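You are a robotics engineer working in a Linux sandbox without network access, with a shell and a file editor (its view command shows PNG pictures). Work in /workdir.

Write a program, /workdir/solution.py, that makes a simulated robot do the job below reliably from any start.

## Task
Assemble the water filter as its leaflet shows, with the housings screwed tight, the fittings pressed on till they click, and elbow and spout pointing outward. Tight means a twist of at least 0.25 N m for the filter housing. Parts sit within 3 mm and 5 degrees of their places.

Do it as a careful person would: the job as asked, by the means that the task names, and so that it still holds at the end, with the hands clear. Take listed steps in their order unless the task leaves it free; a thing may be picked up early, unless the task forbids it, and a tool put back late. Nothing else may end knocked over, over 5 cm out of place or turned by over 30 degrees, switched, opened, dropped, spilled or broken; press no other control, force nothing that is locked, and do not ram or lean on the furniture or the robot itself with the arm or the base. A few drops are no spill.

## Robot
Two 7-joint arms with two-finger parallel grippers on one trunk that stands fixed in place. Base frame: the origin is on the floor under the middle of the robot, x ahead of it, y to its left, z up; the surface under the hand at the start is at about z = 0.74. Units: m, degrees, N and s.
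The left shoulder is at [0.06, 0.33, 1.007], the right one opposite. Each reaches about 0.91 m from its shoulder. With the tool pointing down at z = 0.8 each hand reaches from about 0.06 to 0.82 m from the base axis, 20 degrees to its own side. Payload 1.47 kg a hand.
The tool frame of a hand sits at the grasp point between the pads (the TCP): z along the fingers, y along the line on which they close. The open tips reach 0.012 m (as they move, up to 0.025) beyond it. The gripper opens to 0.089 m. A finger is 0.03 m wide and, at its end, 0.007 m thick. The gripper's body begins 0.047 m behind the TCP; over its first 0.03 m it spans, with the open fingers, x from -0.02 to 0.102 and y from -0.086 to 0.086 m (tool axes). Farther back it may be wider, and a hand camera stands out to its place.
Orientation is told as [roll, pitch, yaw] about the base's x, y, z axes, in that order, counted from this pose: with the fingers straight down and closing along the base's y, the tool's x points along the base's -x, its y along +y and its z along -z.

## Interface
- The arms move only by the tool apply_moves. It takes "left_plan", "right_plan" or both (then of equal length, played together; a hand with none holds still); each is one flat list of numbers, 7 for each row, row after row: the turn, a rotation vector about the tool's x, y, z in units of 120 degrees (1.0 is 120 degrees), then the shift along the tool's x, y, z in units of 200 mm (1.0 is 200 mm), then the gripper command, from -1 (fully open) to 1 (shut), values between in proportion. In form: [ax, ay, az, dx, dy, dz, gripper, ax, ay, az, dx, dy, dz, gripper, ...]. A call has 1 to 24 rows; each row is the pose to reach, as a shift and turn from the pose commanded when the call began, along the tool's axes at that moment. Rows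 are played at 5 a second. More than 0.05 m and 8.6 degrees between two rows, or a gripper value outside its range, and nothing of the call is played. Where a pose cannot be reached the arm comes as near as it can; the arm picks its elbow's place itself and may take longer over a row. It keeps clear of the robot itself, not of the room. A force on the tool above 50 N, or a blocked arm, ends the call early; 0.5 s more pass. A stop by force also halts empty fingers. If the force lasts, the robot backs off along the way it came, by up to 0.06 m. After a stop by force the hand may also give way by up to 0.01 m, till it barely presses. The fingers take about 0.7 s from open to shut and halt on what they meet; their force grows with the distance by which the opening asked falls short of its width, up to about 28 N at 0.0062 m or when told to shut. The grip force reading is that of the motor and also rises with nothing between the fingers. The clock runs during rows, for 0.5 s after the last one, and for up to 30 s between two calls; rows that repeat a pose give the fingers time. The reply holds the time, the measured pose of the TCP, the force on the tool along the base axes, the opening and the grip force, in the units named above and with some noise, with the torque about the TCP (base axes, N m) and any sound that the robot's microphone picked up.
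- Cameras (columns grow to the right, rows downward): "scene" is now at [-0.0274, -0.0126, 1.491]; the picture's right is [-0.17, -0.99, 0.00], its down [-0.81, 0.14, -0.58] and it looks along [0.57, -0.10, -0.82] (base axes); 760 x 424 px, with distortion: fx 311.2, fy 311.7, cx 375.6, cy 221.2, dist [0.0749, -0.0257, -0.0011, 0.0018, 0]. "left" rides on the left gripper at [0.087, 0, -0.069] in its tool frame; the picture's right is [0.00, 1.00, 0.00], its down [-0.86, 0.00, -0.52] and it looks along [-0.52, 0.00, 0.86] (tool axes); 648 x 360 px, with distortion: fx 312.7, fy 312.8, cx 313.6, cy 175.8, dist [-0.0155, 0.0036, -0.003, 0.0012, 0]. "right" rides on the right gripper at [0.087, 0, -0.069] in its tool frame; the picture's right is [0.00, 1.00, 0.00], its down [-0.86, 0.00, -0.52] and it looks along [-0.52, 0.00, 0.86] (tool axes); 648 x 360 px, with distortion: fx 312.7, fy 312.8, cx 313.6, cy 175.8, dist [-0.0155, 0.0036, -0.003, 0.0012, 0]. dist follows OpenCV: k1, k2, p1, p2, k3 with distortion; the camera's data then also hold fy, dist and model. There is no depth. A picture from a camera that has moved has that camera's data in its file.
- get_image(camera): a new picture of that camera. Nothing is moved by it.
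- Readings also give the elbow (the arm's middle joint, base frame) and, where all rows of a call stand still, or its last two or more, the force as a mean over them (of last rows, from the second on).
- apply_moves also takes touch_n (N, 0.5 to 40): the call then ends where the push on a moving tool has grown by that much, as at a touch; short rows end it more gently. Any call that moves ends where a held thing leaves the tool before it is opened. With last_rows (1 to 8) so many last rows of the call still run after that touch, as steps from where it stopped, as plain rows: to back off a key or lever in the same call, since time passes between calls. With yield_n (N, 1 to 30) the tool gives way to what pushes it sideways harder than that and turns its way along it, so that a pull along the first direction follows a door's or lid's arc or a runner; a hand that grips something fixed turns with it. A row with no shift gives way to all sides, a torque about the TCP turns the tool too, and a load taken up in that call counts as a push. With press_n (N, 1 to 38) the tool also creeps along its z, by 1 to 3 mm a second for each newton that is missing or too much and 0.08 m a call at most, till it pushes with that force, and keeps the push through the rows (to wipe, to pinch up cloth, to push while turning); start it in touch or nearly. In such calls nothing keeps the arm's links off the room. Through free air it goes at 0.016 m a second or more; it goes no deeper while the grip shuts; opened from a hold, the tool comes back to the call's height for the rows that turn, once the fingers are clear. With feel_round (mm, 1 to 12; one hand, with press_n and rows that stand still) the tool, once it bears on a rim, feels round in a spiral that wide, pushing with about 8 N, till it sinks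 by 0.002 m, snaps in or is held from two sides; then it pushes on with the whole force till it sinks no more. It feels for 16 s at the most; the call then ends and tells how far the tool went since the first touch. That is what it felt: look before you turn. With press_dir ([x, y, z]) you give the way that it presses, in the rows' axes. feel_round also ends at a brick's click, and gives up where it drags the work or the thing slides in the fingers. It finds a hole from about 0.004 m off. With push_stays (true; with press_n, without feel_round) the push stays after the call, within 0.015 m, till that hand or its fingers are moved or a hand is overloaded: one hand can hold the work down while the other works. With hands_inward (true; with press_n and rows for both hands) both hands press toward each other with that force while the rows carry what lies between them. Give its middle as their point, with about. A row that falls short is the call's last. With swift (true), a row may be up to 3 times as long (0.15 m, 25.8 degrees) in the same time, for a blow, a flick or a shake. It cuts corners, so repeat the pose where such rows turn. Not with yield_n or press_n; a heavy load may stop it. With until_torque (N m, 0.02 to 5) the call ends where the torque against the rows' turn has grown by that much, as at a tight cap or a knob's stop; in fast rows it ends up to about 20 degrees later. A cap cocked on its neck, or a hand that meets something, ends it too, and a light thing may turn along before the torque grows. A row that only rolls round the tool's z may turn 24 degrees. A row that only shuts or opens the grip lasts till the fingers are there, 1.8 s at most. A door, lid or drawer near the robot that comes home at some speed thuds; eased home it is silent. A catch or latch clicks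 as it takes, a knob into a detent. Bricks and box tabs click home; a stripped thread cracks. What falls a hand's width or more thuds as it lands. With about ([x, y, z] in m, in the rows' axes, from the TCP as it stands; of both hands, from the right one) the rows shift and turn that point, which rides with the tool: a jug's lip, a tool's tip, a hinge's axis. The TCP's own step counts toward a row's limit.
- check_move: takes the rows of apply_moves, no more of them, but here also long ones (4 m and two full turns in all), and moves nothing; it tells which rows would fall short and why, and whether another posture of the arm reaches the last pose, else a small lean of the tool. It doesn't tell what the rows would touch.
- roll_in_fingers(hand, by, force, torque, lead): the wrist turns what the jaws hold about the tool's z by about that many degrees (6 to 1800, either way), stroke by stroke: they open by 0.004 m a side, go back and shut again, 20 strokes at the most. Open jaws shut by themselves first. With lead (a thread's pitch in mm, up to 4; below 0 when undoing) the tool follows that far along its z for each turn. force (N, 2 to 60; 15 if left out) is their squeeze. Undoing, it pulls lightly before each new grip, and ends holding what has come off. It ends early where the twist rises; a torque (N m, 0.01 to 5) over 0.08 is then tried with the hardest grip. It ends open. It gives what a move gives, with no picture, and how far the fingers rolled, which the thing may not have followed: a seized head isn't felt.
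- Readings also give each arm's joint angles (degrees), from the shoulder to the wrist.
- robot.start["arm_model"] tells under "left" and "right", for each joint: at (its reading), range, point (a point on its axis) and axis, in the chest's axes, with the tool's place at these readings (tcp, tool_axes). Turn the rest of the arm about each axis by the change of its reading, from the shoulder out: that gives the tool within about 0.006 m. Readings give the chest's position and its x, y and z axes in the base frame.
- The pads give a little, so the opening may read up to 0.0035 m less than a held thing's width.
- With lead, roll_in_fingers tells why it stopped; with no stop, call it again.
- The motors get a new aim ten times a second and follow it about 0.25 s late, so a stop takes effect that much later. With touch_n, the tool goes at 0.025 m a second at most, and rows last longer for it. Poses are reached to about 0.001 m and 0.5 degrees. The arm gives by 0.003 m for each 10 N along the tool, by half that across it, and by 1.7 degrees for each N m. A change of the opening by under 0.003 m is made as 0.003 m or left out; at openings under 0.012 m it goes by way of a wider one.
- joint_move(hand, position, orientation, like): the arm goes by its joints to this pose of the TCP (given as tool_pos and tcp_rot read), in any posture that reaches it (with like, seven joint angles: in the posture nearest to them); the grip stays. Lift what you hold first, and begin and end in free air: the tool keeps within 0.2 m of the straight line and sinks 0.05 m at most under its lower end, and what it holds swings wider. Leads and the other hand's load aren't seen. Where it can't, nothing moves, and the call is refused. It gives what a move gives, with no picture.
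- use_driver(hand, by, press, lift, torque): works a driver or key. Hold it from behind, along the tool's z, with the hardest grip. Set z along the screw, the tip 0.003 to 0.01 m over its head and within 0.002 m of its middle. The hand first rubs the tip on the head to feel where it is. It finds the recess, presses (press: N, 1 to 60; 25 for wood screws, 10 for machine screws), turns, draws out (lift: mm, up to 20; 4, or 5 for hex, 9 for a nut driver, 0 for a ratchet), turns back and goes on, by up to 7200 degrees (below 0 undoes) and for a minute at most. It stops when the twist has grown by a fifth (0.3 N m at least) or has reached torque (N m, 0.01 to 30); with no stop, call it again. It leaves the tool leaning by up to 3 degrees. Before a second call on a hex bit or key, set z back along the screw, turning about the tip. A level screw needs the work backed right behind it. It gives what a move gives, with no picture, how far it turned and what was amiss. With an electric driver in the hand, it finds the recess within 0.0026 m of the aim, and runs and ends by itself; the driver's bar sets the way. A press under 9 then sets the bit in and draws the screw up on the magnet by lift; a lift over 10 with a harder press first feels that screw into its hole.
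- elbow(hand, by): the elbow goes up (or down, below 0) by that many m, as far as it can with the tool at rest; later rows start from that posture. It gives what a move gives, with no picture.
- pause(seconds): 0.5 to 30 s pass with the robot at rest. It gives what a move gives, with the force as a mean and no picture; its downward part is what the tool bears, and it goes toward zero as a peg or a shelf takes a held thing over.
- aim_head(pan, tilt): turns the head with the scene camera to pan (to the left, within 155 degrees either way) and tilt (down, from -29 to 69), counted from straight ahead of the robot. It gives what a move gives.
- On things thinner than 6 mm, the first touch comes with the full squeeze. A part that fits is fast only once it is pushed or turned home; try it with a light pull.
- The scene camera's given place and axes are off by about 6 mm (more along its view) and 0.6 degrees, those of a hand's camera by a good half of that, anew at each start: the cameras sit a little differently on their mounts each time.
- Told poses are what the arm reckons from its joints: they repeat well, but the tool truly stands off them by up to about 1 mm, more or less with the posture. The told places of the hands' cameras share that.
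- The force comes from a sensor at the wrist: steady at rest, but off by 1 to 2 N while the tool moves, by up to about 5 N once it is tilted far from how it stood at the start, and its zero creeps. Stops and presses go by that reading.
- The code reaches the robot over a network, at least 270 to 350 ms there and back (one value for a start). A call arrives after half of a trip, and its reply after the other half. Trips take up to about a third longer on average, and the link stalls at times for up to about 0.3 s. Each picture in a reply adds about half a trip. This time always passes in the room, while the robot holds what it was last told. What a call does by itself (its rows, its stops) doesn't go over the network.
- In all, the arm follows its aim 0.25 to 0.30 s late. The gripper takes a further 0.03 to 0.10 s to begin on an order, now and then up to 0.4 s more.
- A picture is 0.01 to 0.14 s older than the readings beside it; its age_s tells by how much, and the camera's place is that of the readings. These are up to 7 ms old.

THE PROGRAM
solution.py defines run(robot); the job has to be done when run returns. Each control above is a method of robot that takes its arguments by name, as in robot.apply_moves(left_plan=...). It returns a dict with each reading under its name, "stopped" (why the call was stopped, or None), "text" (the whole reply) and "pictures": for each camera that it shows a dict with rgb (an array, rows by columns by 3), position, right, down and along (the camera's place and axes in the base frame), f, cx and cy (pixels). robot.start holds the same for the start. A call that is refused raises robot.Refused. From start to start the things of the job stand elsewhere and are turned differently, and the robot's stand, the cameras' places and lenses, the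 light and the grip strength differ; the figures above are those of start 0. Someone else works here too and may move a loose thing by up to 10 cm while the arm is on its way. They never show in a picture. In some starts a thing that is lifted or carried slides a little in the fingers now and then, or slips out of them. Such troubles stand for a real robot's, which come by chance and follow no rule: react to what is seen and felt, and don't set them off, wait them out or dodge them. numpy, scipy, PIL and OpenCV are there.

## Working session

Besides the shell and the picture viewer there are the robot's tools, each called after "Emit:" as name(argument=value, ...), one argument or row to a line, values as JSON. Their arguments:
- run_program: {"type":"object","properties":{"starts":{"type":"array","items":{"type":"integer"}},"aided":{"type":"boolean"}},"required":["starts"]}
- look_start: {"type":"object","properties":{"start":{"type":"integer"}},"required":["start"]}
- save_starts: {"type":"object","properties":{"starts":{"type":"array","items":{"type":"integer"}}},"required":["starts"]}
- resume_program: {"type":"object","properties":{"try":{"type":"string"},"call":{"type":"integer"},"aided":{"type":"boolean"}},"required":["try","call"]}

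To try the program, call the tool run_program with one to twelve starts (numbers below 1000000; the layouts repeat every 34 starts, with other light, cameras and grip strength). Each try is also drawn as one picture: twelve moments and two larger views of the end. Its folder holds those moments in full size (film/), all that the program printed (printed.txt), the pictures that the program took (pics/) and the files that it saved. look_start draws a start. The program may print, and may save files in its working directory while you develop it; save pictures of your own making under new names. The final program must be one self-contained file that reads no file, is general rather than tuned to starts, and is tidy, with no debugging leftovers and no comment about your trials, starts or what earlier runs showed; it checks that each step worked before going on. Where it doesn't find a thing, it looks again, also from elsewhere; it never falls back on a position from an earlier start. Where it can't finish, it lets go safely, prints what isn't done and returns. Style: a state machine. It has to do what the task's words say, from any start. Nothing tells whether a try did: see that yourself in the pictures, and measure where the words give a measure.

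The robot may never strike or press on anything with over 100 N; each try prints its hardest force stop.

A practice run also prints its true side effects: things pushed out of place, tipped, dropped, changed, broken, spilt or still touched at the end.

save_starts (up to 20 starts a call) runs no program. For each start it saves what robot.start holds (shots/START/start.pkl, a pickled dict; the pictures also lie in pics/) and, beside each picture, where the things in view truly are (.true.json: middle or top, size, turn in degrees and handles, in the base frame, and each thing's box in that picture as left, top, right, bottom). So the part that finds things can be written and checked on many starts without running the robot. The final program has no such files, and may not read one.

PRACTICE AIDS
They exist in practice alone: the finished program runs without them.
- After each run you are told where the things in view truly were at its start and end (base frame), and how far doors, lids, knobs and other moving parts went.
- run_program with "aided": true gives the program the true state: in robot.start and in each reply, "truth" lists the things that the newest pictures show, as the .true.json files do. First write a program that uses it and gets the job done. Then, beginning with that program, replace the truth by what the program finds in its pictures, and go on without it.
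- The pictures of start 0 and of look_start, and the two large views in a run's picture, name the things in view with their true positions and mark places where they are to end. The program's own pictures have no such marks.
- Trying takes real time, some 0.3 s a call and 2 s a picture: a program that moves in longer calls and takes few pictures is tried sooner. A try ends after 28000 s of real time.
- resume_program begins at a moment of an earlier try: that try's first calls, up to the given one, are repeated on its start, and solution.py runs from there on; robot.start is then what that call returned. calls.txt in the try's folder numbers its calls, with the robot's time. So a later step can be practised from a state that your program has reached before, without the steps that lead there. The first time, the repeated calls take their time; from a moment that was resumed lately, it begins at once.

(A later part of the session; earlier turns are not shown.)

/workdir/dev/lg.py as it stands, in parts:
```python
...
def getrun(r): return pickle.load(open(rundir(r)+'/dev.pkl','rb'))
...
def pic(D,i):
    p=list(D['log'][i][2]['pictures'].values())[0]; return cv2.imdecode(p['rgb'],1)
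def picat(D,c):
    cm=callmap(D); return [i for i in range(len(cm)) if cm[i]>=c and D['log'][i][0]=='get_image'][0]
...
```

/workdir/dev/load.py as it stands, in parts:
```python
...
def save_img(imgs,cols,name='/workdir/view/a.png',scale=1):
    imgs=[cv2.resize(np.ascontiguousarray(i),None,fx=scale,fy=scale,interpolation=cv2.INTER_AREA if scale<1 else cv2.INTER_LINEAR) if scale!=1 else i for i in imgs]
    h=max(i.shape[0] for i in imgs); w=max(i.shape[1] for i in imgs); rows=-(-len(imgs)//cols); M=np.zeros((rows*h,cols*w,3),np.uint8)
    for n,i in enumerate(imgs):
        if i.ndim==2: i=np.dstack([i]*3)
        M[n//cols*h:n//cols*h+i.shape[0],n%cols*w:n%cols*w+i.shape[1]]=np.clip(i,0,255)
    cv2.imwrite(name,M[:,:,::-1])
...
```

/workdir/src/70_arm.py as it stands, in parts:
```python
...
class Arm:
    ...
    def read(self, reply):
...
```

View /workdir/runs/025_start104/film.png

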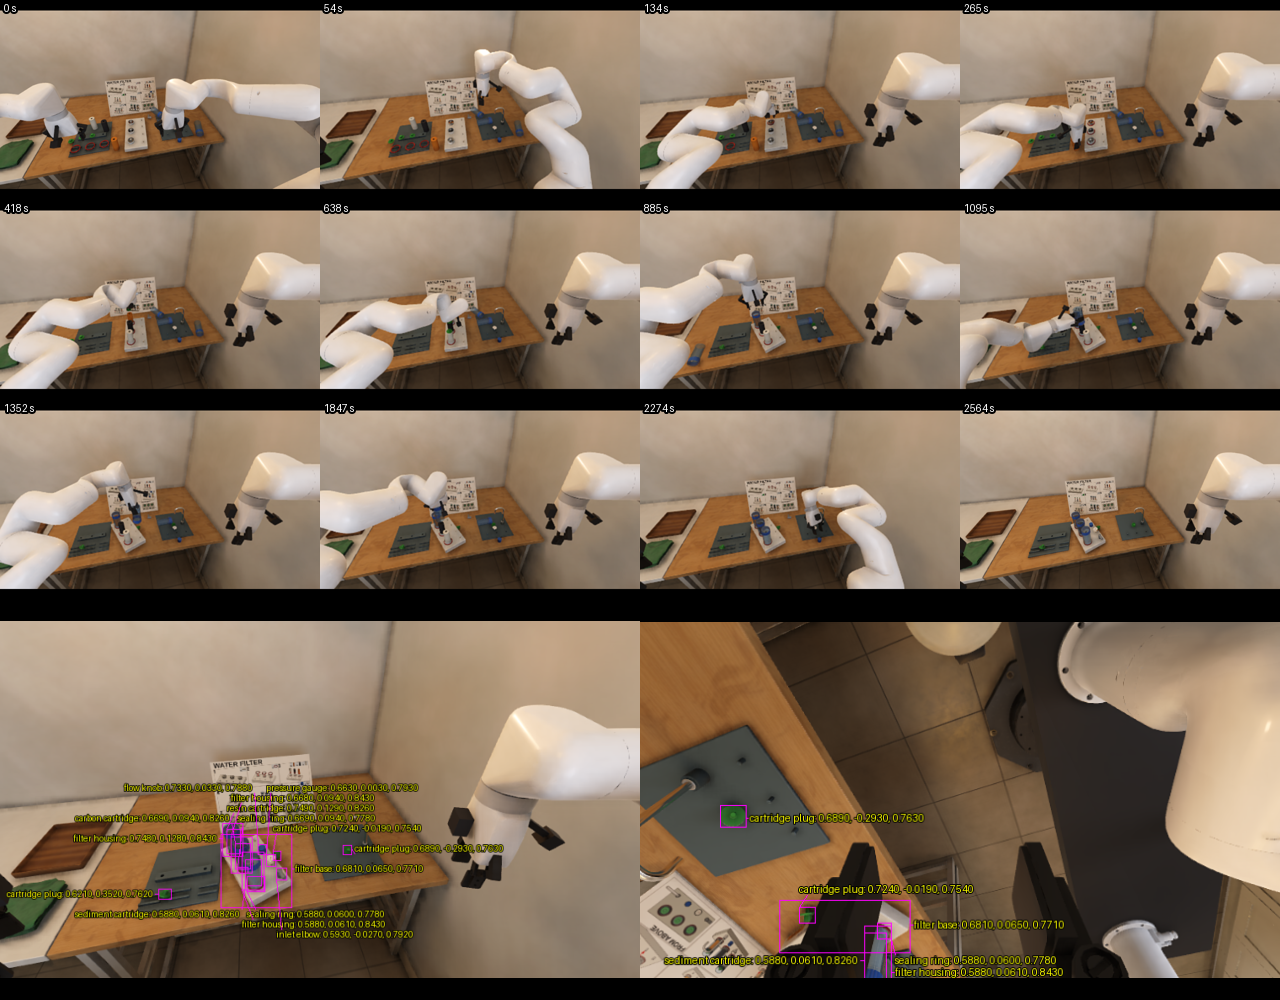

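```bash
cd /workdir; awk '/== right housing step 11 cost 5.8/{f=1} f' runs/025_start104/trace.txt | cut -c1-190 | head -44; awk '/== right housing step 11 cost 5.0/{f=1} f' runs/025_start104/trace.txt | cut -c1-190 | sed -n 6,30p
```

```text
== right housing step 11 cost 5.8 lean 44/45 w56 at [ 614.8 -466.8  767.6] tilt 89
   521 s call 285 snap 80 reach 
     confirm housing True sup 0.60 match 0.76 [-0.6  2.3 -0. ] [0.  0.1 0.3] truth-est [-2.2 -1.4  0.4] tilt 90/89
   536 s call 290 snap 81 grasp 
   548 s call 294 snap 82 carry  w 56.0
     route room 35 3
   559 s call 298 snap 83 align 
     held sup 0.69 0.81 SLID [ 3.8  0.6 -2. ] [-0.5  1.8  0.5] truth-est [2.3 2.5 2.8] tilt 1/2 log 300
     base not in view
     held sup 0.83 0.86  [ 0.1  0.1 -0. ] [-0.1 -0.   0.1] truth-est [3.3 2.9 1.9] tilt 2/0 log 303
     base not in view
     held sup 0.81 0.87 SLID [ 0.6 -0.1 -0.2] [-0.1  0.7 -0. ] truth-est [3.2 3.4 2.7] tilt 1/1 log 308
     base sup 0.84 [-1.   2.8 -0.2] [-0.03, 0.02, -0.42] truth-est [ 1.5 -3.3  0. ] tilt 0/0
     held sup 0.87 0.88  [-0.1  0.2 -0.2] [-0.1  0.   0.1] truth-est [2.5 3.  2.2] tilt 2/1 log 311
     base sup 0.89 [-0.1  0.6 -0. ] [-0.0, -0.02, -0.09] truth-est [ 1.7 -4.1  0. ] tilt 0/0
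     held sup 0.81 0.79  [ 0.   0.1 -0.5] [-0.   0.3  0. ] truth-est [2.2 2.3 2.3] tilt 1/0 log 314
     base sup 0.87 [ 0.   0.  -0.2] [0.02, -0.01, 0.04] truth-est [ 1.7 -3.9  0. ] tilt 0/0
   582 s call 316 snap 84 insert 
     ! 317 apply_moves {'touch_n': 4} ['stopped in row 15 (right hand): the force on the tool changed by as much as was asked']
     ! 318 apply_moves {'press_n': 10, 'feel_round': 4} ['the right tool went since the first touch: [0.0004, -0.0078, -0.0074]', 'stopped in row 4 (right hand): it sank and bears again, or 
     {'press_n': 10, 'feel_round': 4} turned -1 moved [ 0.6 -7.1 -7.6] F [-1.3 -1.1  7. ] Tz -0.13 w 56.0
   594 s call 318 snap 85 release height -3.0 F [-0.4  2.5  7. ] w 56.0
   598 s call 321 snap 86 check 
     base sup 0.78 [ 0.6 -3.9  0.2] [-0.18, 0.36, 0.17] truth-est [ 0.9 -0.9  0. ] tilt 0/0
     confirm housing True sup 0.67 match 0.51 [-2.6 -4.4 -1. ] [-5.5  3.3  0. ] truth-est [3.1 4.4 1. ] tilt 0/6
While in 'check': the housing is not seen where it was put
   599 s call 323 snap 87 recover 
   602 s call 324 snap 88 decide 
   602 s call 324 snap 89 hunt missing ['housing']
     find housing True [759.4  32.1 841. ] sup 0.37 match 0.63 truth-est [ 0.6 -0.1  8. ] tilt 0/179
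   622 s call 334 snap 90 decide 
     cpu 9 s
== left housing ASIDE [538.  485.  767.8] tilt 90 cost 5.7 lean 46/45 w52 at [759.4  32.1 841. ] tilt 179
   622 s call 334 snap 91 reach 
     confirm housing True sup 0.69 match 0.66 [-4.9 -2.1 -1. ] [-0.1  1.   0.1] truth-est [5.6 2.  8.9] tilt 0/180
   638 s call 338 snap 92 grasp 
   649 s call 342 snap 93 carry  w 54.8
     route room 35 2
     ! 343 apply_moves {'touch_n': 10} ['stopped in row 7 (left hand): the force on the tool changed by as much as was asked']
While in 'carry': the left hand met something on its way
   653 s call 343 snap 94 recover 
   657 s call 345 snap 95 decide 
   657 s call 345 snap 96 replan 
== left housing ASIDE [538.  485.  767.8] tilt 90 cost 3.1 lean -/45 w52 at [754.4  30.  840.1] tilt 180
     route room 35 3
   824 s call 419 snap 125 align 
     held sup 0.61 0.79 SLID [ 3.4 -0.1 -3.2] [ 0.2  3.9 -0.2] truth-est [2.5 2.6 3.1] tilt 2/4 log 423
     base not in view
     held sup 0.74 0.77  [-0.1 -0.  -0.1] [ 0.   0.1 -0.1] truth-est [2.5 3.  2.4] tilt 2/0 log 426
     base not in view
     held sup 0.76 0.79  [ 0.1  0.1 -0.2] [0.  0.1 0. ] truth-est [2.6 2.7 2.8] tilt 2/0 log 431
     base not in view
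   841 s call 431 snap 126 insert 
     ! 432 apply_moves {'touch_n': 4} ['stopped in row 13 (right hand): the force on the tool changed by as much as was asked']
     ! 433 apply_moves {'press_n': 10, 'feel_round': 4} ['the right tool went since the first touch: [-0.0039, -0.0013, -0.0081]', 'stopped in row 4 (right hand): it sank and bears again, or
     {'press_n': 10, 'feel_round': 4} turned -0 moved [-4.  -1.2 -8.1] F [-1.2  0.4  7.5] Tz -0.24 w 56.0
   853 s call 433 snap 127 release height -3.2 F [0.1 0.2 7. ] w 56.0
   857 s call 436 snap 128 check 
     base sup 0.61 [-2.7  0.   0.9] [-0.06, 0.03, -0.17] truth-est [ 0.8 -1.1  0. ] tilt 0/0
     confirm housing True sup 0.81 match 0.34 [-2.7 -5.  -2.7] [-1.7  0.6  0. ] truth-est [2.8 4.5 2.7] tilt 0/2
While in 'check': the housing is not seen where it was put
   859 s call 438 snap 129 recover 
   862 s call 439 snap 130 decide 
   862 s call 439 snap 131 hunt missing ['housing']
     find housing True [750.1 125.2 846.8] sup 0.52 match 0.66 truth-est [0.9 0.8 2.2] tilt 0/1
   882 s call 450 snap 132 decide 
   882 s call 450 snap 133 straddle 
     base sup 0.59 [ 0.2 -0.2  0.5] [0.18, -0.16, 0.53] truth-est [ 0.1 -0.3  0. ] tilt 0/0
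   898 s call 457 snap 134 stroke 
```

```bash
cd /workdir; awk '/== left housing step 10 cost 1.3/{f=1} f' runs/025_start104/trace.txt | cut -c1-190 | sed -n 6,16p; cat > /tmp/a.py <<'EOF'
exec(open('/workdir/dev/lg.py').read())
D=getrun('025_start104')
def truth_at(i):
    return [(t['name'][-9:],1000*np.array(t['centre']),t['tilt']) for t in D['log'][i][2]['truth'] if 'plug' in t['name'] or 'cartridge' in t['name']]
ims=[]
for c in (322,358,440,600):
    i=picat(D,c); ims.append(pic(D,i)); print(c,i,truth_at(i))
save_img(ims,2)
EOF
python /tmp/a.py
```

```text
  1154 s call 572 snap 170 carry  w 55.2
     route room 35 2
  1159 s call 575 snap 171 align 
     held sup 0.48 0.53  [ 0.7 -0.   0.1] [-0.   1.4 -0. ] truth-est [-0.3 -1.7 -0.2] tilt 180/2 log 581
     base sup 0.63 [ 1.8 -1.  -0.6] [-0.07, -0.1, -0.11] truth-est [0.1 0.5 0. ] tilt 0/0
     ! 579 apply_moves {'touch_n': 5} ['stopped in row 10 (left hand): the force on the tool changed by as much as was asked']
While in 'align': the housing met something over its seat
  1165 s call 579 snap 172 recover 
  1169 s call 581 snap 173 decide 
  1169 s call 581 snap 174 replan 
== left housing step 10 cost 0.2 lean -/14 w56 at [669.3  93.7 973.2] tilt 2
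322 323 [('cartridge', array([587.,  39., 826.]), 0), ('idge plug', array([674.,  36., 879.]), 0), ('cartridge', array([673.,  35., 826.]), 0), ('idge plug', array([760.,  31., 879.]), 0), ('cartridge', array([760.,  32., 826.]), 0), ('idge plug', array([586.,  39., 879.]), 0)]
358 365 [('cartridge', array([592.,  59., 826.]), 0), ('idge plug', array([724., -19., 754.]), 40), ('cartridge', array([672.,  92., 826.]), 0), ('idge plug', array([621., 352., 762.]), 40), ('cartridge', array([753., 125., 826.]), 0), ('idge plug', array([ 690., -293.,  763.]), 125)]
440 446 [('cartridge', array([590.,  59., 826.]), 0), ('idge plug', array([724., -19., 754.]), 40), ('cartridge', array([671.,  92., 826.]), 0), ('idge plug', array([621., 352., 762.]), 40), ('cartridge', array([751., 126., 826.]), 0), ('idge plug', array([ 690., -293.,  763.]), 125)]
600 604 [('cartridge', array([590.,  59., 826.]), 0), ('idge plug', array([724., -19., 754.]), 40), ('cartridge', array([671.,  93., 826.]), 0), ('idge plug', array([621., 352., 762.]), 40), ('cartridge', array([751., 128., 826.]), 0), ('idge plug', array([ 690., -293.,  763.]), 125)]
```

View /workdir/view/a.png

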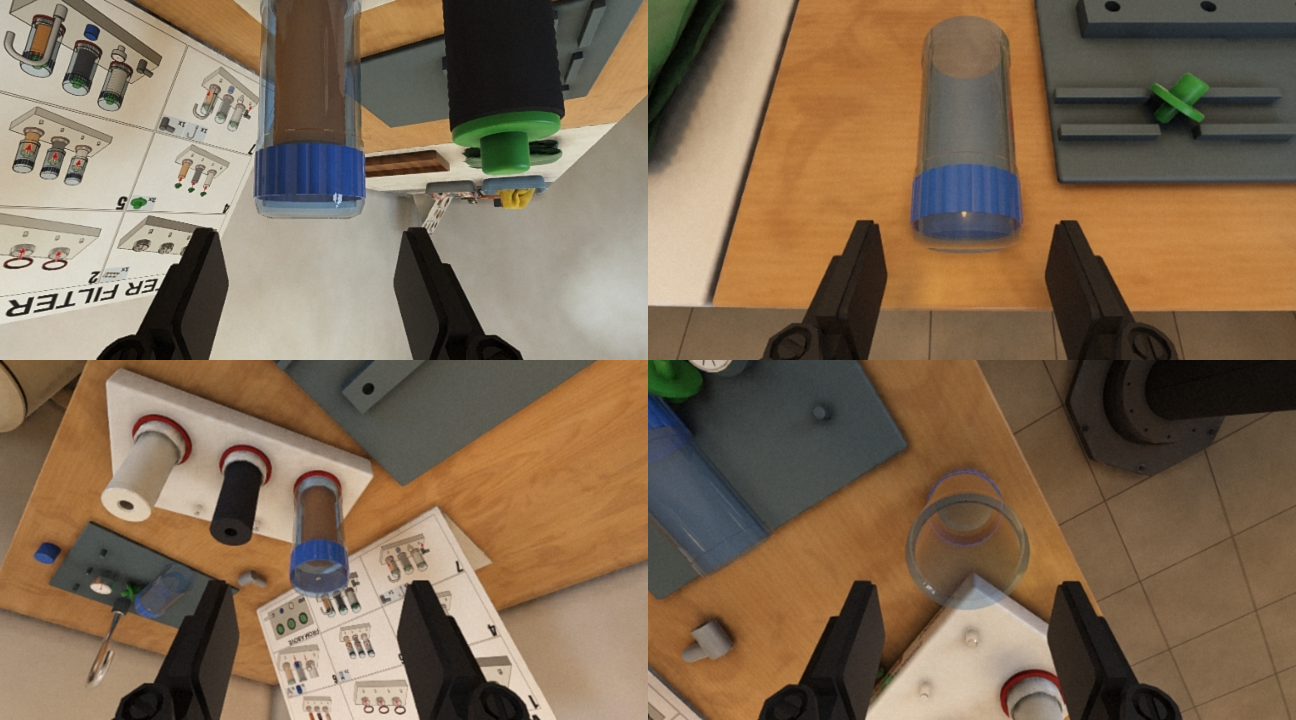

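```bash
cd /workdir && wc -l src/* && cat src/80_job*
```

```text
    18 src/00_head.py
   115 src/10_geometry.py
   188 src/20_shapes.py
   154 src/30_kinematics.py
   182 src/40_camera.py
   375 src/50_sight.py
   204 src/55_scene.py
   116 src/60_grasps.py
   272 src/65_planner.py
   176 src/68_tasks.py
   113 src/70_arm.py
   526 src/80_job.py
  2439 total


# --------------------------------------------------------------------------------------------
# The state machine
# --------------------------------------------------------------------------------------------

# For the left arm: the point looked at, the camera's distance, its azimuth and its lean.
OVERVIEWS = [((600, 380), 470, 30, 36), ((570, 370), 440, 82, 33), ((440, 300), 440, 180, 33),
             ((590, 160), 440, -90, 33), ((700, 90), 440, -60, 27)]
MOST_MISHAPS, MOST_VIEWS = 50, 24
EMPTY_WIDTH, SCREW_OPENING = 2.5, 68.0
SNUG, TIGHT, TIGHT_ENOUGH = 0.15, 0.5, 0.35  # twists in N m


@dataclass
class Screwing:
    """A housing that is being screwed on: the foot of its axis, the tool's pose at the start of
    a stroke as seen from there, the angle of a stroke, and the angle turned so far."""
    step: Step
    foot: np.ndarray
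    grip: np.ndarray
    stroke: float
    turned: float = 0.0
    strokes: int = 0


class Job:
    """Each state is a method that does one thing, checks it, and returns the next state.

    survey -> decide, and from there by one of these ways back to decide:
        hunt
        reach -> grasp -> carry -> align -> insert (-> press) -> release -> check
        replan -> carry -> ...
        tamp -> check
        straddle -> stroke <-> tighten -> withdraw
    or at last (give_up ->) finish.  A mishap in any state leads through `recover` to `decide`.
    """

    def __init__(self, robot):
        self.robot, self.arms = robot, [Arm(robot, side) for side in ("left", "right")]
        self.arms[0].other, self.arms[1].other = self.arms[::-1]
        self.views = [View(arm.camera, robot.start["pictures"][arm.side], arm.width) for arm in self.arms]
        self.scene = self.foreman = self.task = self.screwing = None
        self.arm, self.way_out = self.arms[0], None  # the arm at work, and where it can draw back to
        self.as_taken = self.in_hand = None  # the held part's pose in the tool: as gripped, as last seen
        self.idle_force, self.tries = np.zeros(3), 0
        self.seated, self.secured = {}, set()  # the part of each step; those screwed or clicked on
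        self.searched, self.rounds, self.mishaps = defaultdict(list), Counter(), 0

    def run(self, state):
        while state:
            try:
                state = state()
            except (Mishap, self.robot.Refused) as mishap:
                self.mishaps += 1
                print(f"While in '{state.__name__}': {mishap}")
                state = self.recover if self.mishaps < MOST_MISHAPS + 10 else None
        self.report()

    # ---- Helpers

    def is_seated(self, step):
        return step in self.seated and self.seated[step] in self.scene.mounted

    def is_done(self, step):
        return self.is_seated(step) and (step.kind not in ("housing", *FITTINGS) or self.seated[step] in self.secured)

    def open_steps(self):
        """The steps of the earliest stage that is not complete."""
        steps = [step for step in STEPS if not self.is_done(step)]
        return [step for step in steps if step.stage == steps[0].stage]

    def note_seated(self, step, body, sunk=0.0):
        self.scene.mount(body, raised(step.seat, -sunk))
        self.seated[step] = body

    def travel(self, arm, joints):
        """Takes an arm to a posture by a free way, with the other arm parked."""
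        if np.abs(arm.other.joints - arm.other.parked).max() > 25 and joints is not arm.parked:
            self.travel(arm.other, arm.other.parked)
        self.arm, self.way_out = arm, None
        spheres, loaded = hand_balls(round(arm.width)), self.scene.held is not None and arm is self.task.arm
        if loaded:
            spheres = np.vstack([spheres, load_balls(self.scene.held.kind, self.in_hand)])
        stretches = Planner(self.scene, arm).stretches(joints, spheres, loaded)
        if stretches is None:
            raise Mishap(f"the {arm.side} arm has no free way")
        for posture, narrow in stretches:
            start = arm.pose
            if not narrow:
                arm.swing_to(posture)
            elif not arm.follow(arm.way_to(posture), touch_n=10):
                self.way_out = start
                raise Mishap(f"the {arm.side} hand met something on its way")

    def lose(self, body):
        self.scene.lose(body)
        self.searched[body.kind], self.views = [], []

    def next_lookout(self, kind):
        """The next place at which to look for a missing thing: the hints, then all over the table."""
        searched = self.searched[kind]
        sweep = grid((440, 660), self.scene.table[:, 1].mean() + np.arange(-480, 481, 240), [TABLE + 20])
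        sweep = sweep[np.argsort(norm(sweep - searched[0]))] if searched else sweep
        places = [(hint, 70) for hint in self.scene.hints.get(kind, []) if len(searched) < 12] + [(place, 120) for place in sweep]
        return next((place for place, apart in places if all(norm((place - other)[:2]) > apart for other in searched)), None)

    def see_base(self, view, step, *but):
        """The base's pose as a close view of a seat shows it."""
        pose = self.scene.sight_base(view, step.seat, *but)
        if pose is None:
            self.lose(self.scene.base)
            raise Mishap("the base is not where it was")
        return pose

    def tool_at(self, height):
        """The tool pose that holds the part at a height over its goal."""
        return raised(self.task.goal, height) @ inverse(self.in_hand)

    def height(self):
        """How far the held part is over its goal."""
        return (self.arm.pose @ self.in_hand - self.task.goal)[2] @ (*self.task.body.middle, 1)

    def mind_grip(self):
        if self.arm.width < EMPTY_WIDTH:
            raise Mishap(f"the {self.task.body.kind} slipped out of the fingers")

    # ---- Finding things

    def survey(self):
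        """Looks over the table with both hand cameras and builds the model of it."""
        for arm in self.arms:
            arm.other.swing_to(arm.other.parked)
            for (x, y), distance, azimuth, lean in OVERVIEWS:
                arm.swing_to(arm.posture(looking_at((x, arm.sign * y, TABLE), distance, arm.sign * azimuth, lean)))
                self.views.append(arm.look())
        cameras = [arm.camera for arm in self.arms]
        for camera in cameras:
            own = [view for view in self.views if view.camera is camera]
            place_mount(camera, own)
            find_wood(camera, own)
        reconcile(self.views, cameras)
        for view in self.views:
            view.weigh_colours()
        self.scene = Scene(find_table(self.views))
        self.foreman = Foreman(self.scene, self.arms)
        self.scene.take_stock(self.views)
        return self.decide

    def hunt(self):
        """Looks for a missing thing at one more place, from several sides."""
        kind, target = next((kind, place) for kind in self.scene.missing() if (place := self.next_lookout(kind)) is not None)
        self.searched[kind].append(target)
        for _ in range(3):
            eyes = [view.eye for view in self.views if norm(view.eye - target) < 480]
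            for arm in sorted(self.arms, key=lambda arm: span(arm, target)):
                move = Planner(self.scene, arm).best_view(target, 420 if kind in FURNISHINGS else 330, eyes)
                if np.isfinite(move.cost):
                    self.travel(arm, move.joints)
                    self.views = [*self.views[1 - MOST_VIEWS:], arm.look()]
                    break
        if self.views:
            self.scene.take_stock(self.views)
        return self.decide

    # ---- Choosing

    def adopt(self, step):
        """Counts a part as seated if it is seen at the seat of a step."""
        seat = self.foreman.seat(step)
        for body in self.scene.loose():
            if body.kind == step.kind and step.kind not in FITTINGS:
                offset, lean = body.centre - point_of(seat, body.middle), tilt(body.pose)
                sunk = THREAD_DEPTH * (step.kind == "housing")
                if norm(offset[:2]) < 3 and -3 - sunk < offset[2] < 2.5 and min(lean, 180 - lean if step.kind in TWO_ENDED else lean) < 4:
                    self.note_seated(step, body, np.clip(-offset[2], 0, sunk))
                    return

    def decide(self):
        """Chooses what to do next."""
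        def urgency(step):
            nearness = min(span(arm, self.foreman.seat(step)[:3, 3]) for arm in self.arms)
            return len(self.foreman.blockers(step)), step.kind != "spout", nearness

        if self.mishaps >= MOST_MISHAPS:
            return self.give_up
        if self.scene.held:
            return self.replan
        missing = self.scene.missing()
        if any(self.next_lookout(kind) is not None for kind in missing):
            return self.hunt
        if "base" in missing:
            return self.search_again(["base"])
        for step in self.open_steps():
            if not self.is_seated(step):
                self.adopt(step)
        steps = sorted(self.open_steps(), key=urgency, reverse=True)
        if any(map(self.is_seated, steps)):
            return self.straddle
        # A part that was put on a seat and is missing may still be there.
        ready = [step for step in steps if step not in self.seated or step.kind not in missing]
        for step in ready:
            if task := self.foreman.tamping(step) or self.foreman.task_for(step):
                self.task = task
                return self.reach if task.plan.pick else self.tamp
        for step in ready:
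            if task := self.foreman.making_room(step):
                self.task = task
                return self.reach
        return self.search_again([step.kind for step in steps]) if steps else self.finish

    def search_again(self, kinds):
        """The state that looks afresh for the things of one of some kinds, if that is worth it."""
        for kind in kinds:
            if self.rounds[kind] < 2:
                self.rounds[kind] += 1
                self.searched[kind] = []
                for body in self.scene.loose():
                    if body.kind == kind:
                        self.lose(body)
                return self.decide
        return self.give_up

    def replan(self):
        """Chooses anew where to take the held part."""
        self.tries += 1
        grasp = self.task.plan.grasp._replace(tool=inverse(self.in_hand))
        step = self.task.step if self.scene.all_of("base") else None
        task = self.foreman.task_with(self.task.arm, step, grasp, self.tries)
        if task is None or self.tries > 8:
            return self.lay_down
        self.task = task
        return self.carry

    # ---- Moving a part

    def reach(self):
        """Brings the hand over the part and makes sure that all is still as planned."""
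        arm, body, plan = self.task.arm, self.task.body, self.task.plan
        self.foreman.barred.append(plan.pick.tool)
        arm.set_opening(plan.grasp.opening)
        self.travel(arm, plan.pick.joints)
        view, before = arm.look(), body.pose
        gone = [other for other in self.scene.vanished(view) if other is not body]
        gone += [] if self.scene.confirm(body, view, body.freedom * (1, 1, 0.25, 0.3, 0.3, 1)) else [body]
        for other in gone:
            self.lose(other)
        tool = body.pose @ inverse(before) @ plan.pick.tool
        if gone or not within(tool, plan.pick.tool, 6, 7):
            raise Mishap(f"things near the {body.kind} are not where they were")
        self.task.plan = plan._replace(pick=plan.pick._replace(tool=tool))
        return self.grasp

    def grasp(self):
        """Closes the fingers on the part and lifts it.  For a ring the tips go down till they touch."""
        arm, body, plan = self.task.arm, self.task.body, self.task.plan
        self.way_out, self.views = backed(plan.pick.tool, HOVER), []
        arm.move(self.way_out)
        if body.kind == "ring":
            arm.feel(raised(plan.pick.tool, -3.5), 3)
        elif not arm.feel(plan.pick.tool, 5):
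            arm.move(backed(arm.pose, 1))
        if not within(arm.pose, plan.pick.tool, 4.5, 3):
            raise Mishap(f"the hand met something on its way to the {body.kind}")
        arm.set_opening(0)
        if not -3.5 < arm.width - plan.grasp.width < 5:
            width = arm.width
            arm.set_opening(plan.grasp.opening)
            raise Mishap(f"the fingers closed to {width:.0f} mm on the {body.kind}")
        offset = (inverse(arm.pose) @ plan.pick.tool)[:3, 3] * (1, 0, 1)
        self.as_taken = self.in_hand = frame(origin=offset) @ inverse(plan.grasp.tool)
        self.scene.held, self.tries, self.way_out = body, 0, raised(arm.pose, LIFT)
        if not arm.feel(self.way_out, 20):
            self.scene.held, self.way_out = None, backed(plan.pick.tool, HOVER)
            arm.feel(plan.pick.tool, 5)
            arm.set_opening(plan.grasp.opening)
            raise Mishap(f"the {body.kind} does not lift freely")
        self.mind_grip()
        self.foreman.barred.pop()
        return self.carry

    def carry(self):
        self.travel(self.task.arm, self.task.plan.place.joints)
        self.mind_grip()
        return self.align

    def sight(self, on_base):
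        """Looks how the part lies in the hand and where its goal, given on the base, really is."""
        arm, task = self.arm, self.task
        view = arm.look()
        self.mind_grip()
        in_hand, has_slid = self.scene.sight_held(view, arm.pose, self.as_taken)
        if in_hand is not None:
            self.in_hand, self.as_taken = in_hand, in_hand if has_slid else self.as_taken
        task.body.pose = arm.pose @ self.in_hand
        if task.step:
            task.goal = self.see_base(view, task.step, task.body) @ on_base
            if in_hand is None:
                raise Mishap(f"the {task.body.kind} is not seen in the fingers as it was taken")

    def align(self):
        """Lowers the part stop by stop, and by sight brings it exactly over its goal."""
        arm, task = self.arm, self.task
        self.way_out = arm.pose
        on_base = task.step and inverse(self.scene.base.pose) @ task.goal
        for number, height in enumerate(task.stops):
            if number and not arm.feel(self.tool_at(height), 5):
                raise Mishap(f"the {task.body.kind} met something over its seat")
            for _ in range(3):
                self.sight(on_base)
                if not within(self.tool_at(height), arm.pose, 14, 10):
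                    raise Mishap(f"the {task.body.kind} has shifted in the fingers")
                settled = within(self.tool_at(height), arm.pose, 2.5, 2)
                arm.move(self.tool_at(height))
                if settled:
                    break
        arm.rest()
        self.idle_force, arm.clicked = arm.force, False
        return self.insert

    def insert(self):
        """Lowers the part until it bears, and feels for the way in if that is too soon."""
        arm, task = self.arm, self.task
        if arm.feel(self.tool_at(-3), 4, 1.6 if task.step else 5):
            arm.feel(self.tool_at(-9 if task.step else -25), 4)
        caught = 9 if task.body.kind in FITTINGS else task.slack + 4
        if task.step and self.height() > caught:
            arm.push_down(10, 4, feel_round=4 + 2 * min(self.tries, 2))
        self.mind_grip()
        if task.step and not -6 < self.height() < caught:
            raise Mishap(f"the {task.body.kind} stops {self.height():.0f} mm over its place")
        return self.press if task.step and task.body.kind in FITTINGS else self.release

    def press(self):
        """Presses a fitting on until it clicks.  With no click heard, a light pull tells."""
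        arm = self.arm
        for force in (18, 26, 34):
            if not arm.clicked:
                arm.push_down(force, 10)
        if not arm.clicked:
            arm.unload(self.idle_force)
            if arm.feel(raised(arm.pose, 6), 5):
                raise Mishap(f"the {self.task.body.kind} did not click on")
        self.secured.add(self.task.body)
        return self.release

    def release(self):
        """Lets go and draws back."""
        arm, task = self.arm, self.task
        arm.unload(self.idle_force)
        self.scene.held, task.body.pose = None, task.goal
        task.body.freedom = FLAT if abs(task.goal[2, 2]) > 0.99 else FREE
        if task.step:
            self.note_seated(task.step, task.body)
        arm.set_opening(round(max(task.plan.grasp.width, arm.width) + LET_GO))
        self.way_out = backed(arm.pose, HOVER)
        arm.move(self.way_out)
        return self.check

    def tamp(self):
        """Frees a ring that is caught on its collar.  One finger presses its high side onto the
        rim and wipes it off; then both go down beside the collar."""
        arm, task = self.task.arm, self.task
        arm.set_opening(TAMP_OPENING)
        self.travel(arm, task.plan.place.joints)
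        on_base, self.way_out, self.views = inverse(self.scene.base.pose) @ task.plan.place.tool, arm.pose, []
        tool = self.see_base(arm.look(), task.step) @ on_base
        start = tool @ shift(y=TAMP_DRAG * np.sign(tool[:3, 1] @ task.body.pose[:3, 2]))
        arm.move(raised(start, 28))
        arm.feel(raised(start, 9), 2.5, 1.6)
        arm.follow(blend(arm.pose, raised(tool, arm.pose[2, 3] - tool[2, 3] - 0.5), np.linspace(0, 1, 7)[1:]))
        arm.feel(tool, 9, 1.6)
        arm.move(raised(tool, HOVER))
        self.note_seated(task.step, task.body)
        return self.check

    def check(self):
        """Looks whether the part has stayed where it was put.  A ring often catches on its collar."""
        task, view = self.task, self.arm.look()
        self.way_out = None
        if task.step:
            self.see_base(view, task.step, task.body)
        body, goal, centre = task.body, task.body.pose, task.body.centre
        if task.step and body.kind == "ring":
            seen = self.scene.confirm(body, view, FREE / 2, RING_CAUGHT)
        else:
            seen = self.scene.confirm(body, view, FREE if task.step else body.freedom * (1, 1, 0.25, 0.3, 0.3, 1))
        stayed = norm(body.centre - centre) < 4 and angle_between(body.pose[:3, 2], goal[:3, 2]) < 8
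        if seen and not stayed and body.kind == "ring":
            self.scene.unmount(body)
        elif body not in self.secured and not (seen and stayed):
            self.lose(body)
            raise Mishap(f"the {body.kind} is not seen where it was put")
        elif task.step:
            self.note_seated(task.step, body)
        return self.decide

    # ---- Screwing a housing tight

    def straddle(self):
        """Brings the open fingers down on both sides of a housing's band."""
        step = next(filter(self.is_seated, self.open_steps()))
        housing, self.views = self.seated[step], []
        strokes, arm = min(((Planner(self.scene, arm).best_strokes(housing), arm) for arm in self.arms
                            if span(arm, housing.centre) < 860), key=lambda pair: pair[0].cost, default=(NO_MOVE, None))
        if not np.isfinite(strokes.cost):
            return self.give_up
        grip = frame(origin=-housing.pose[:3, 3]) @ strokes.tool
        arm.set_opening(SCREW_OPENING)
        self.travel(arm, arm.chain.descend(backed(strokes.tool, 40)[None], strokes.joints)[0][0])
        self.see_base(arm.look(), step)
        self.screwing = Screwing(step, frame(origin=housing.pose[:3, 3]), grip, strokes.angle)
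        tool = self.screwing.foot @ grip
        self.way_out = backed(tool, 40)
        arm.move(self.way_out)
        if not arm.feel(tool, 5) and not within(arm.pose, tool, 3, 3):
            raise Mishap("the hand met something on its way to the housing")
        return self.stroke

    def seize(self):
        """Shuts the fingers on the housing's band."""
        self.screwing.strokes += 1
        self.arm.set_opening(0)
        trouble = ("is not between the fingers" if abs(self.arm.width - 56) > 3.5 else
                   "turns without getting tight" if self.screwing.turned > 2400 or self.screwing.strokes > 100 else None)
        if trouble:
            self.arm.set_opening(SCREW_OPENING)
            self.lose(self.seated[self.screwing.step])
            raise Mishap(f"the housing {trouble}")

    def wind(self, angles, **options):
        """Turns the gripped housing clockwise down its thread.  False if it was stopped."""
        arm, screwing, before = self.arm, self.screwing, self.arm.pose
        room = max(0, screwing.foot[2, 3] - TABLE - screwing.step.seat[2, 3] + THREAD_DEPTH)
        way = shift(z=-np.minimum(THREAD_PITCH * angles / 360, room)) @ turn(Z, -angles)
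        unhindered = arm.follow(screwing.foot @ way @ inverse(screwing.foot) @ before, **options)
        motion = arm.pose @ inverse(before)
        angle = 90 - heading(motion @ turn(Z, 90))
        band = point_of(motion @ screwing.foot, (0, 0, 105))
        screwing.foot = shift(*band[:2], screwing.foot[2, 3] - min(THREAD_PITCH * angle / 360, room))
        screwing.turned += angle
        return unhindered

    def turn_back(self):
        """Opens the fingers and takes them round to the start of a stroke."""
        arm, screwing = self.arm, self.screwing
        arm.set_opening(SCREW_OPENING)
        angle = 90 - heading(arm.pose @ inverse(screwing.grip) @ turn(Z, 90))
        arm.follow(screwing.foot @ turn(Z, np.linspace(-angle, 0, 2 + int(abs(angle) / 8))[1:]) @ screwing.grip)

    def stroke(self):
        """Turns the housing by one stroke of the wrist, or until it resists."""
        self.seize()
        unhindered = self.wind(np.arange(7.5, self.screwing.stroke + 1, 7.5), until_torque=SNUG)
        self.turn_back()
        return self.stroke if unhindered else self.tighten

    def tighten(self):
        """Turns the housing on in small steps, and reads the twist after each with the hand at rest."""
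        arm, screwing, twists = self.arm, self.screwing, [0.0]
        arm.rest()
        idle = arm.twist_about(screwing.foot[:3, 3])
        self.seize()
        while twists[-1] < TIGHT and len(twists) < 16:
            self.wind(np.full(2, 2.0))
            twists.append(arm.twist_about(screwing.foot[:3, 3]) - idle)
        if max(twists) > TIGHT_ENOUGH and twists[-1] > SNUG:
            return self.withdraw
        self.turn_back()
        return self.tighten if twists[-1] > SNUG else self.stroke

    def withdraw(self):
        """Lets go of a tight housing and notes where the base has come to stand."""
        arm, step = self.arm, self.screwing.step
        self.secured.add(self.seated[step])
        self.note_seated(step, self.seated[step], THREAD_DEPTH)
        arm.set_opening(SCREW_OPENING)
        self.way_out = backed(arm.pose, 40)
        arm.move(self.way_out)
        self.see_base(arm.look(), step)
        return self.decide

    # ---- Trouble, and the end

    def recover(self):
        """Gets the hand into free air after a mishap, and notes if it has lost its part."""
        arm, held = self.arm, self.scene and self.scene.held
        arm.rest(1.5)
        if held and arm.width < EMPTY_WIDTH:
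            self.scene.held, held.pose = None, arm.pose @ self.in_hand
            self.lose(held)
            self.scene.hints[held.kind] = [np.r_[held.centre[:2], TABLE + 30]]
        elif not held and arm.opening == 0 and arm.width > EMPTY_WIDTH:
            arm.set_opening(min(FULL_OPENING, round(arm.width + LET_GO)))
        if self.way_out is not None:
            way_out, self.way_out = self.way_out, None
            arm.move(way_out)
        return self.decide if self.scene else self.survey

    def lay_down(self):
        """Lowers the held part gently just where it is, and lets go."""
        arm, held = self.task.arm, self.scene.held
        arm.feel(raised(arm.pose, TABLE - arm.pose[2, 3]), 4)
        arm.set_opening(min(FULL_OPENING, round(arm.width + LET_GO)))
        self.scene.held, held.pose, self.way_out = None, arm.pose @ self.in_hand, backed(arm.pose, HOVER)
        self.lose(held)
        arm.move(self.way_out)
        return self.decide

    def give_up(self):
        return self.lay_down if self.scene.held else self.finish

    def finish(self):
        """Takes both hands clear of the work."""
        for arm in (self.arm, self.arm.other):
            if np.abs(arm.joints - arm.parked).max() > 25:
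                self.travel(arm, arm.parked)

    def report(self):
        undone = [f"{step.kind} (stage {step.stage})" for step in STEPS if not self.is_done(step)]
        print("Not done: " + ", ".join(undone) if undone else "The filter is assembled.")


def run(robot):
    job = Job(robot)
    job.run(job.survey)
```

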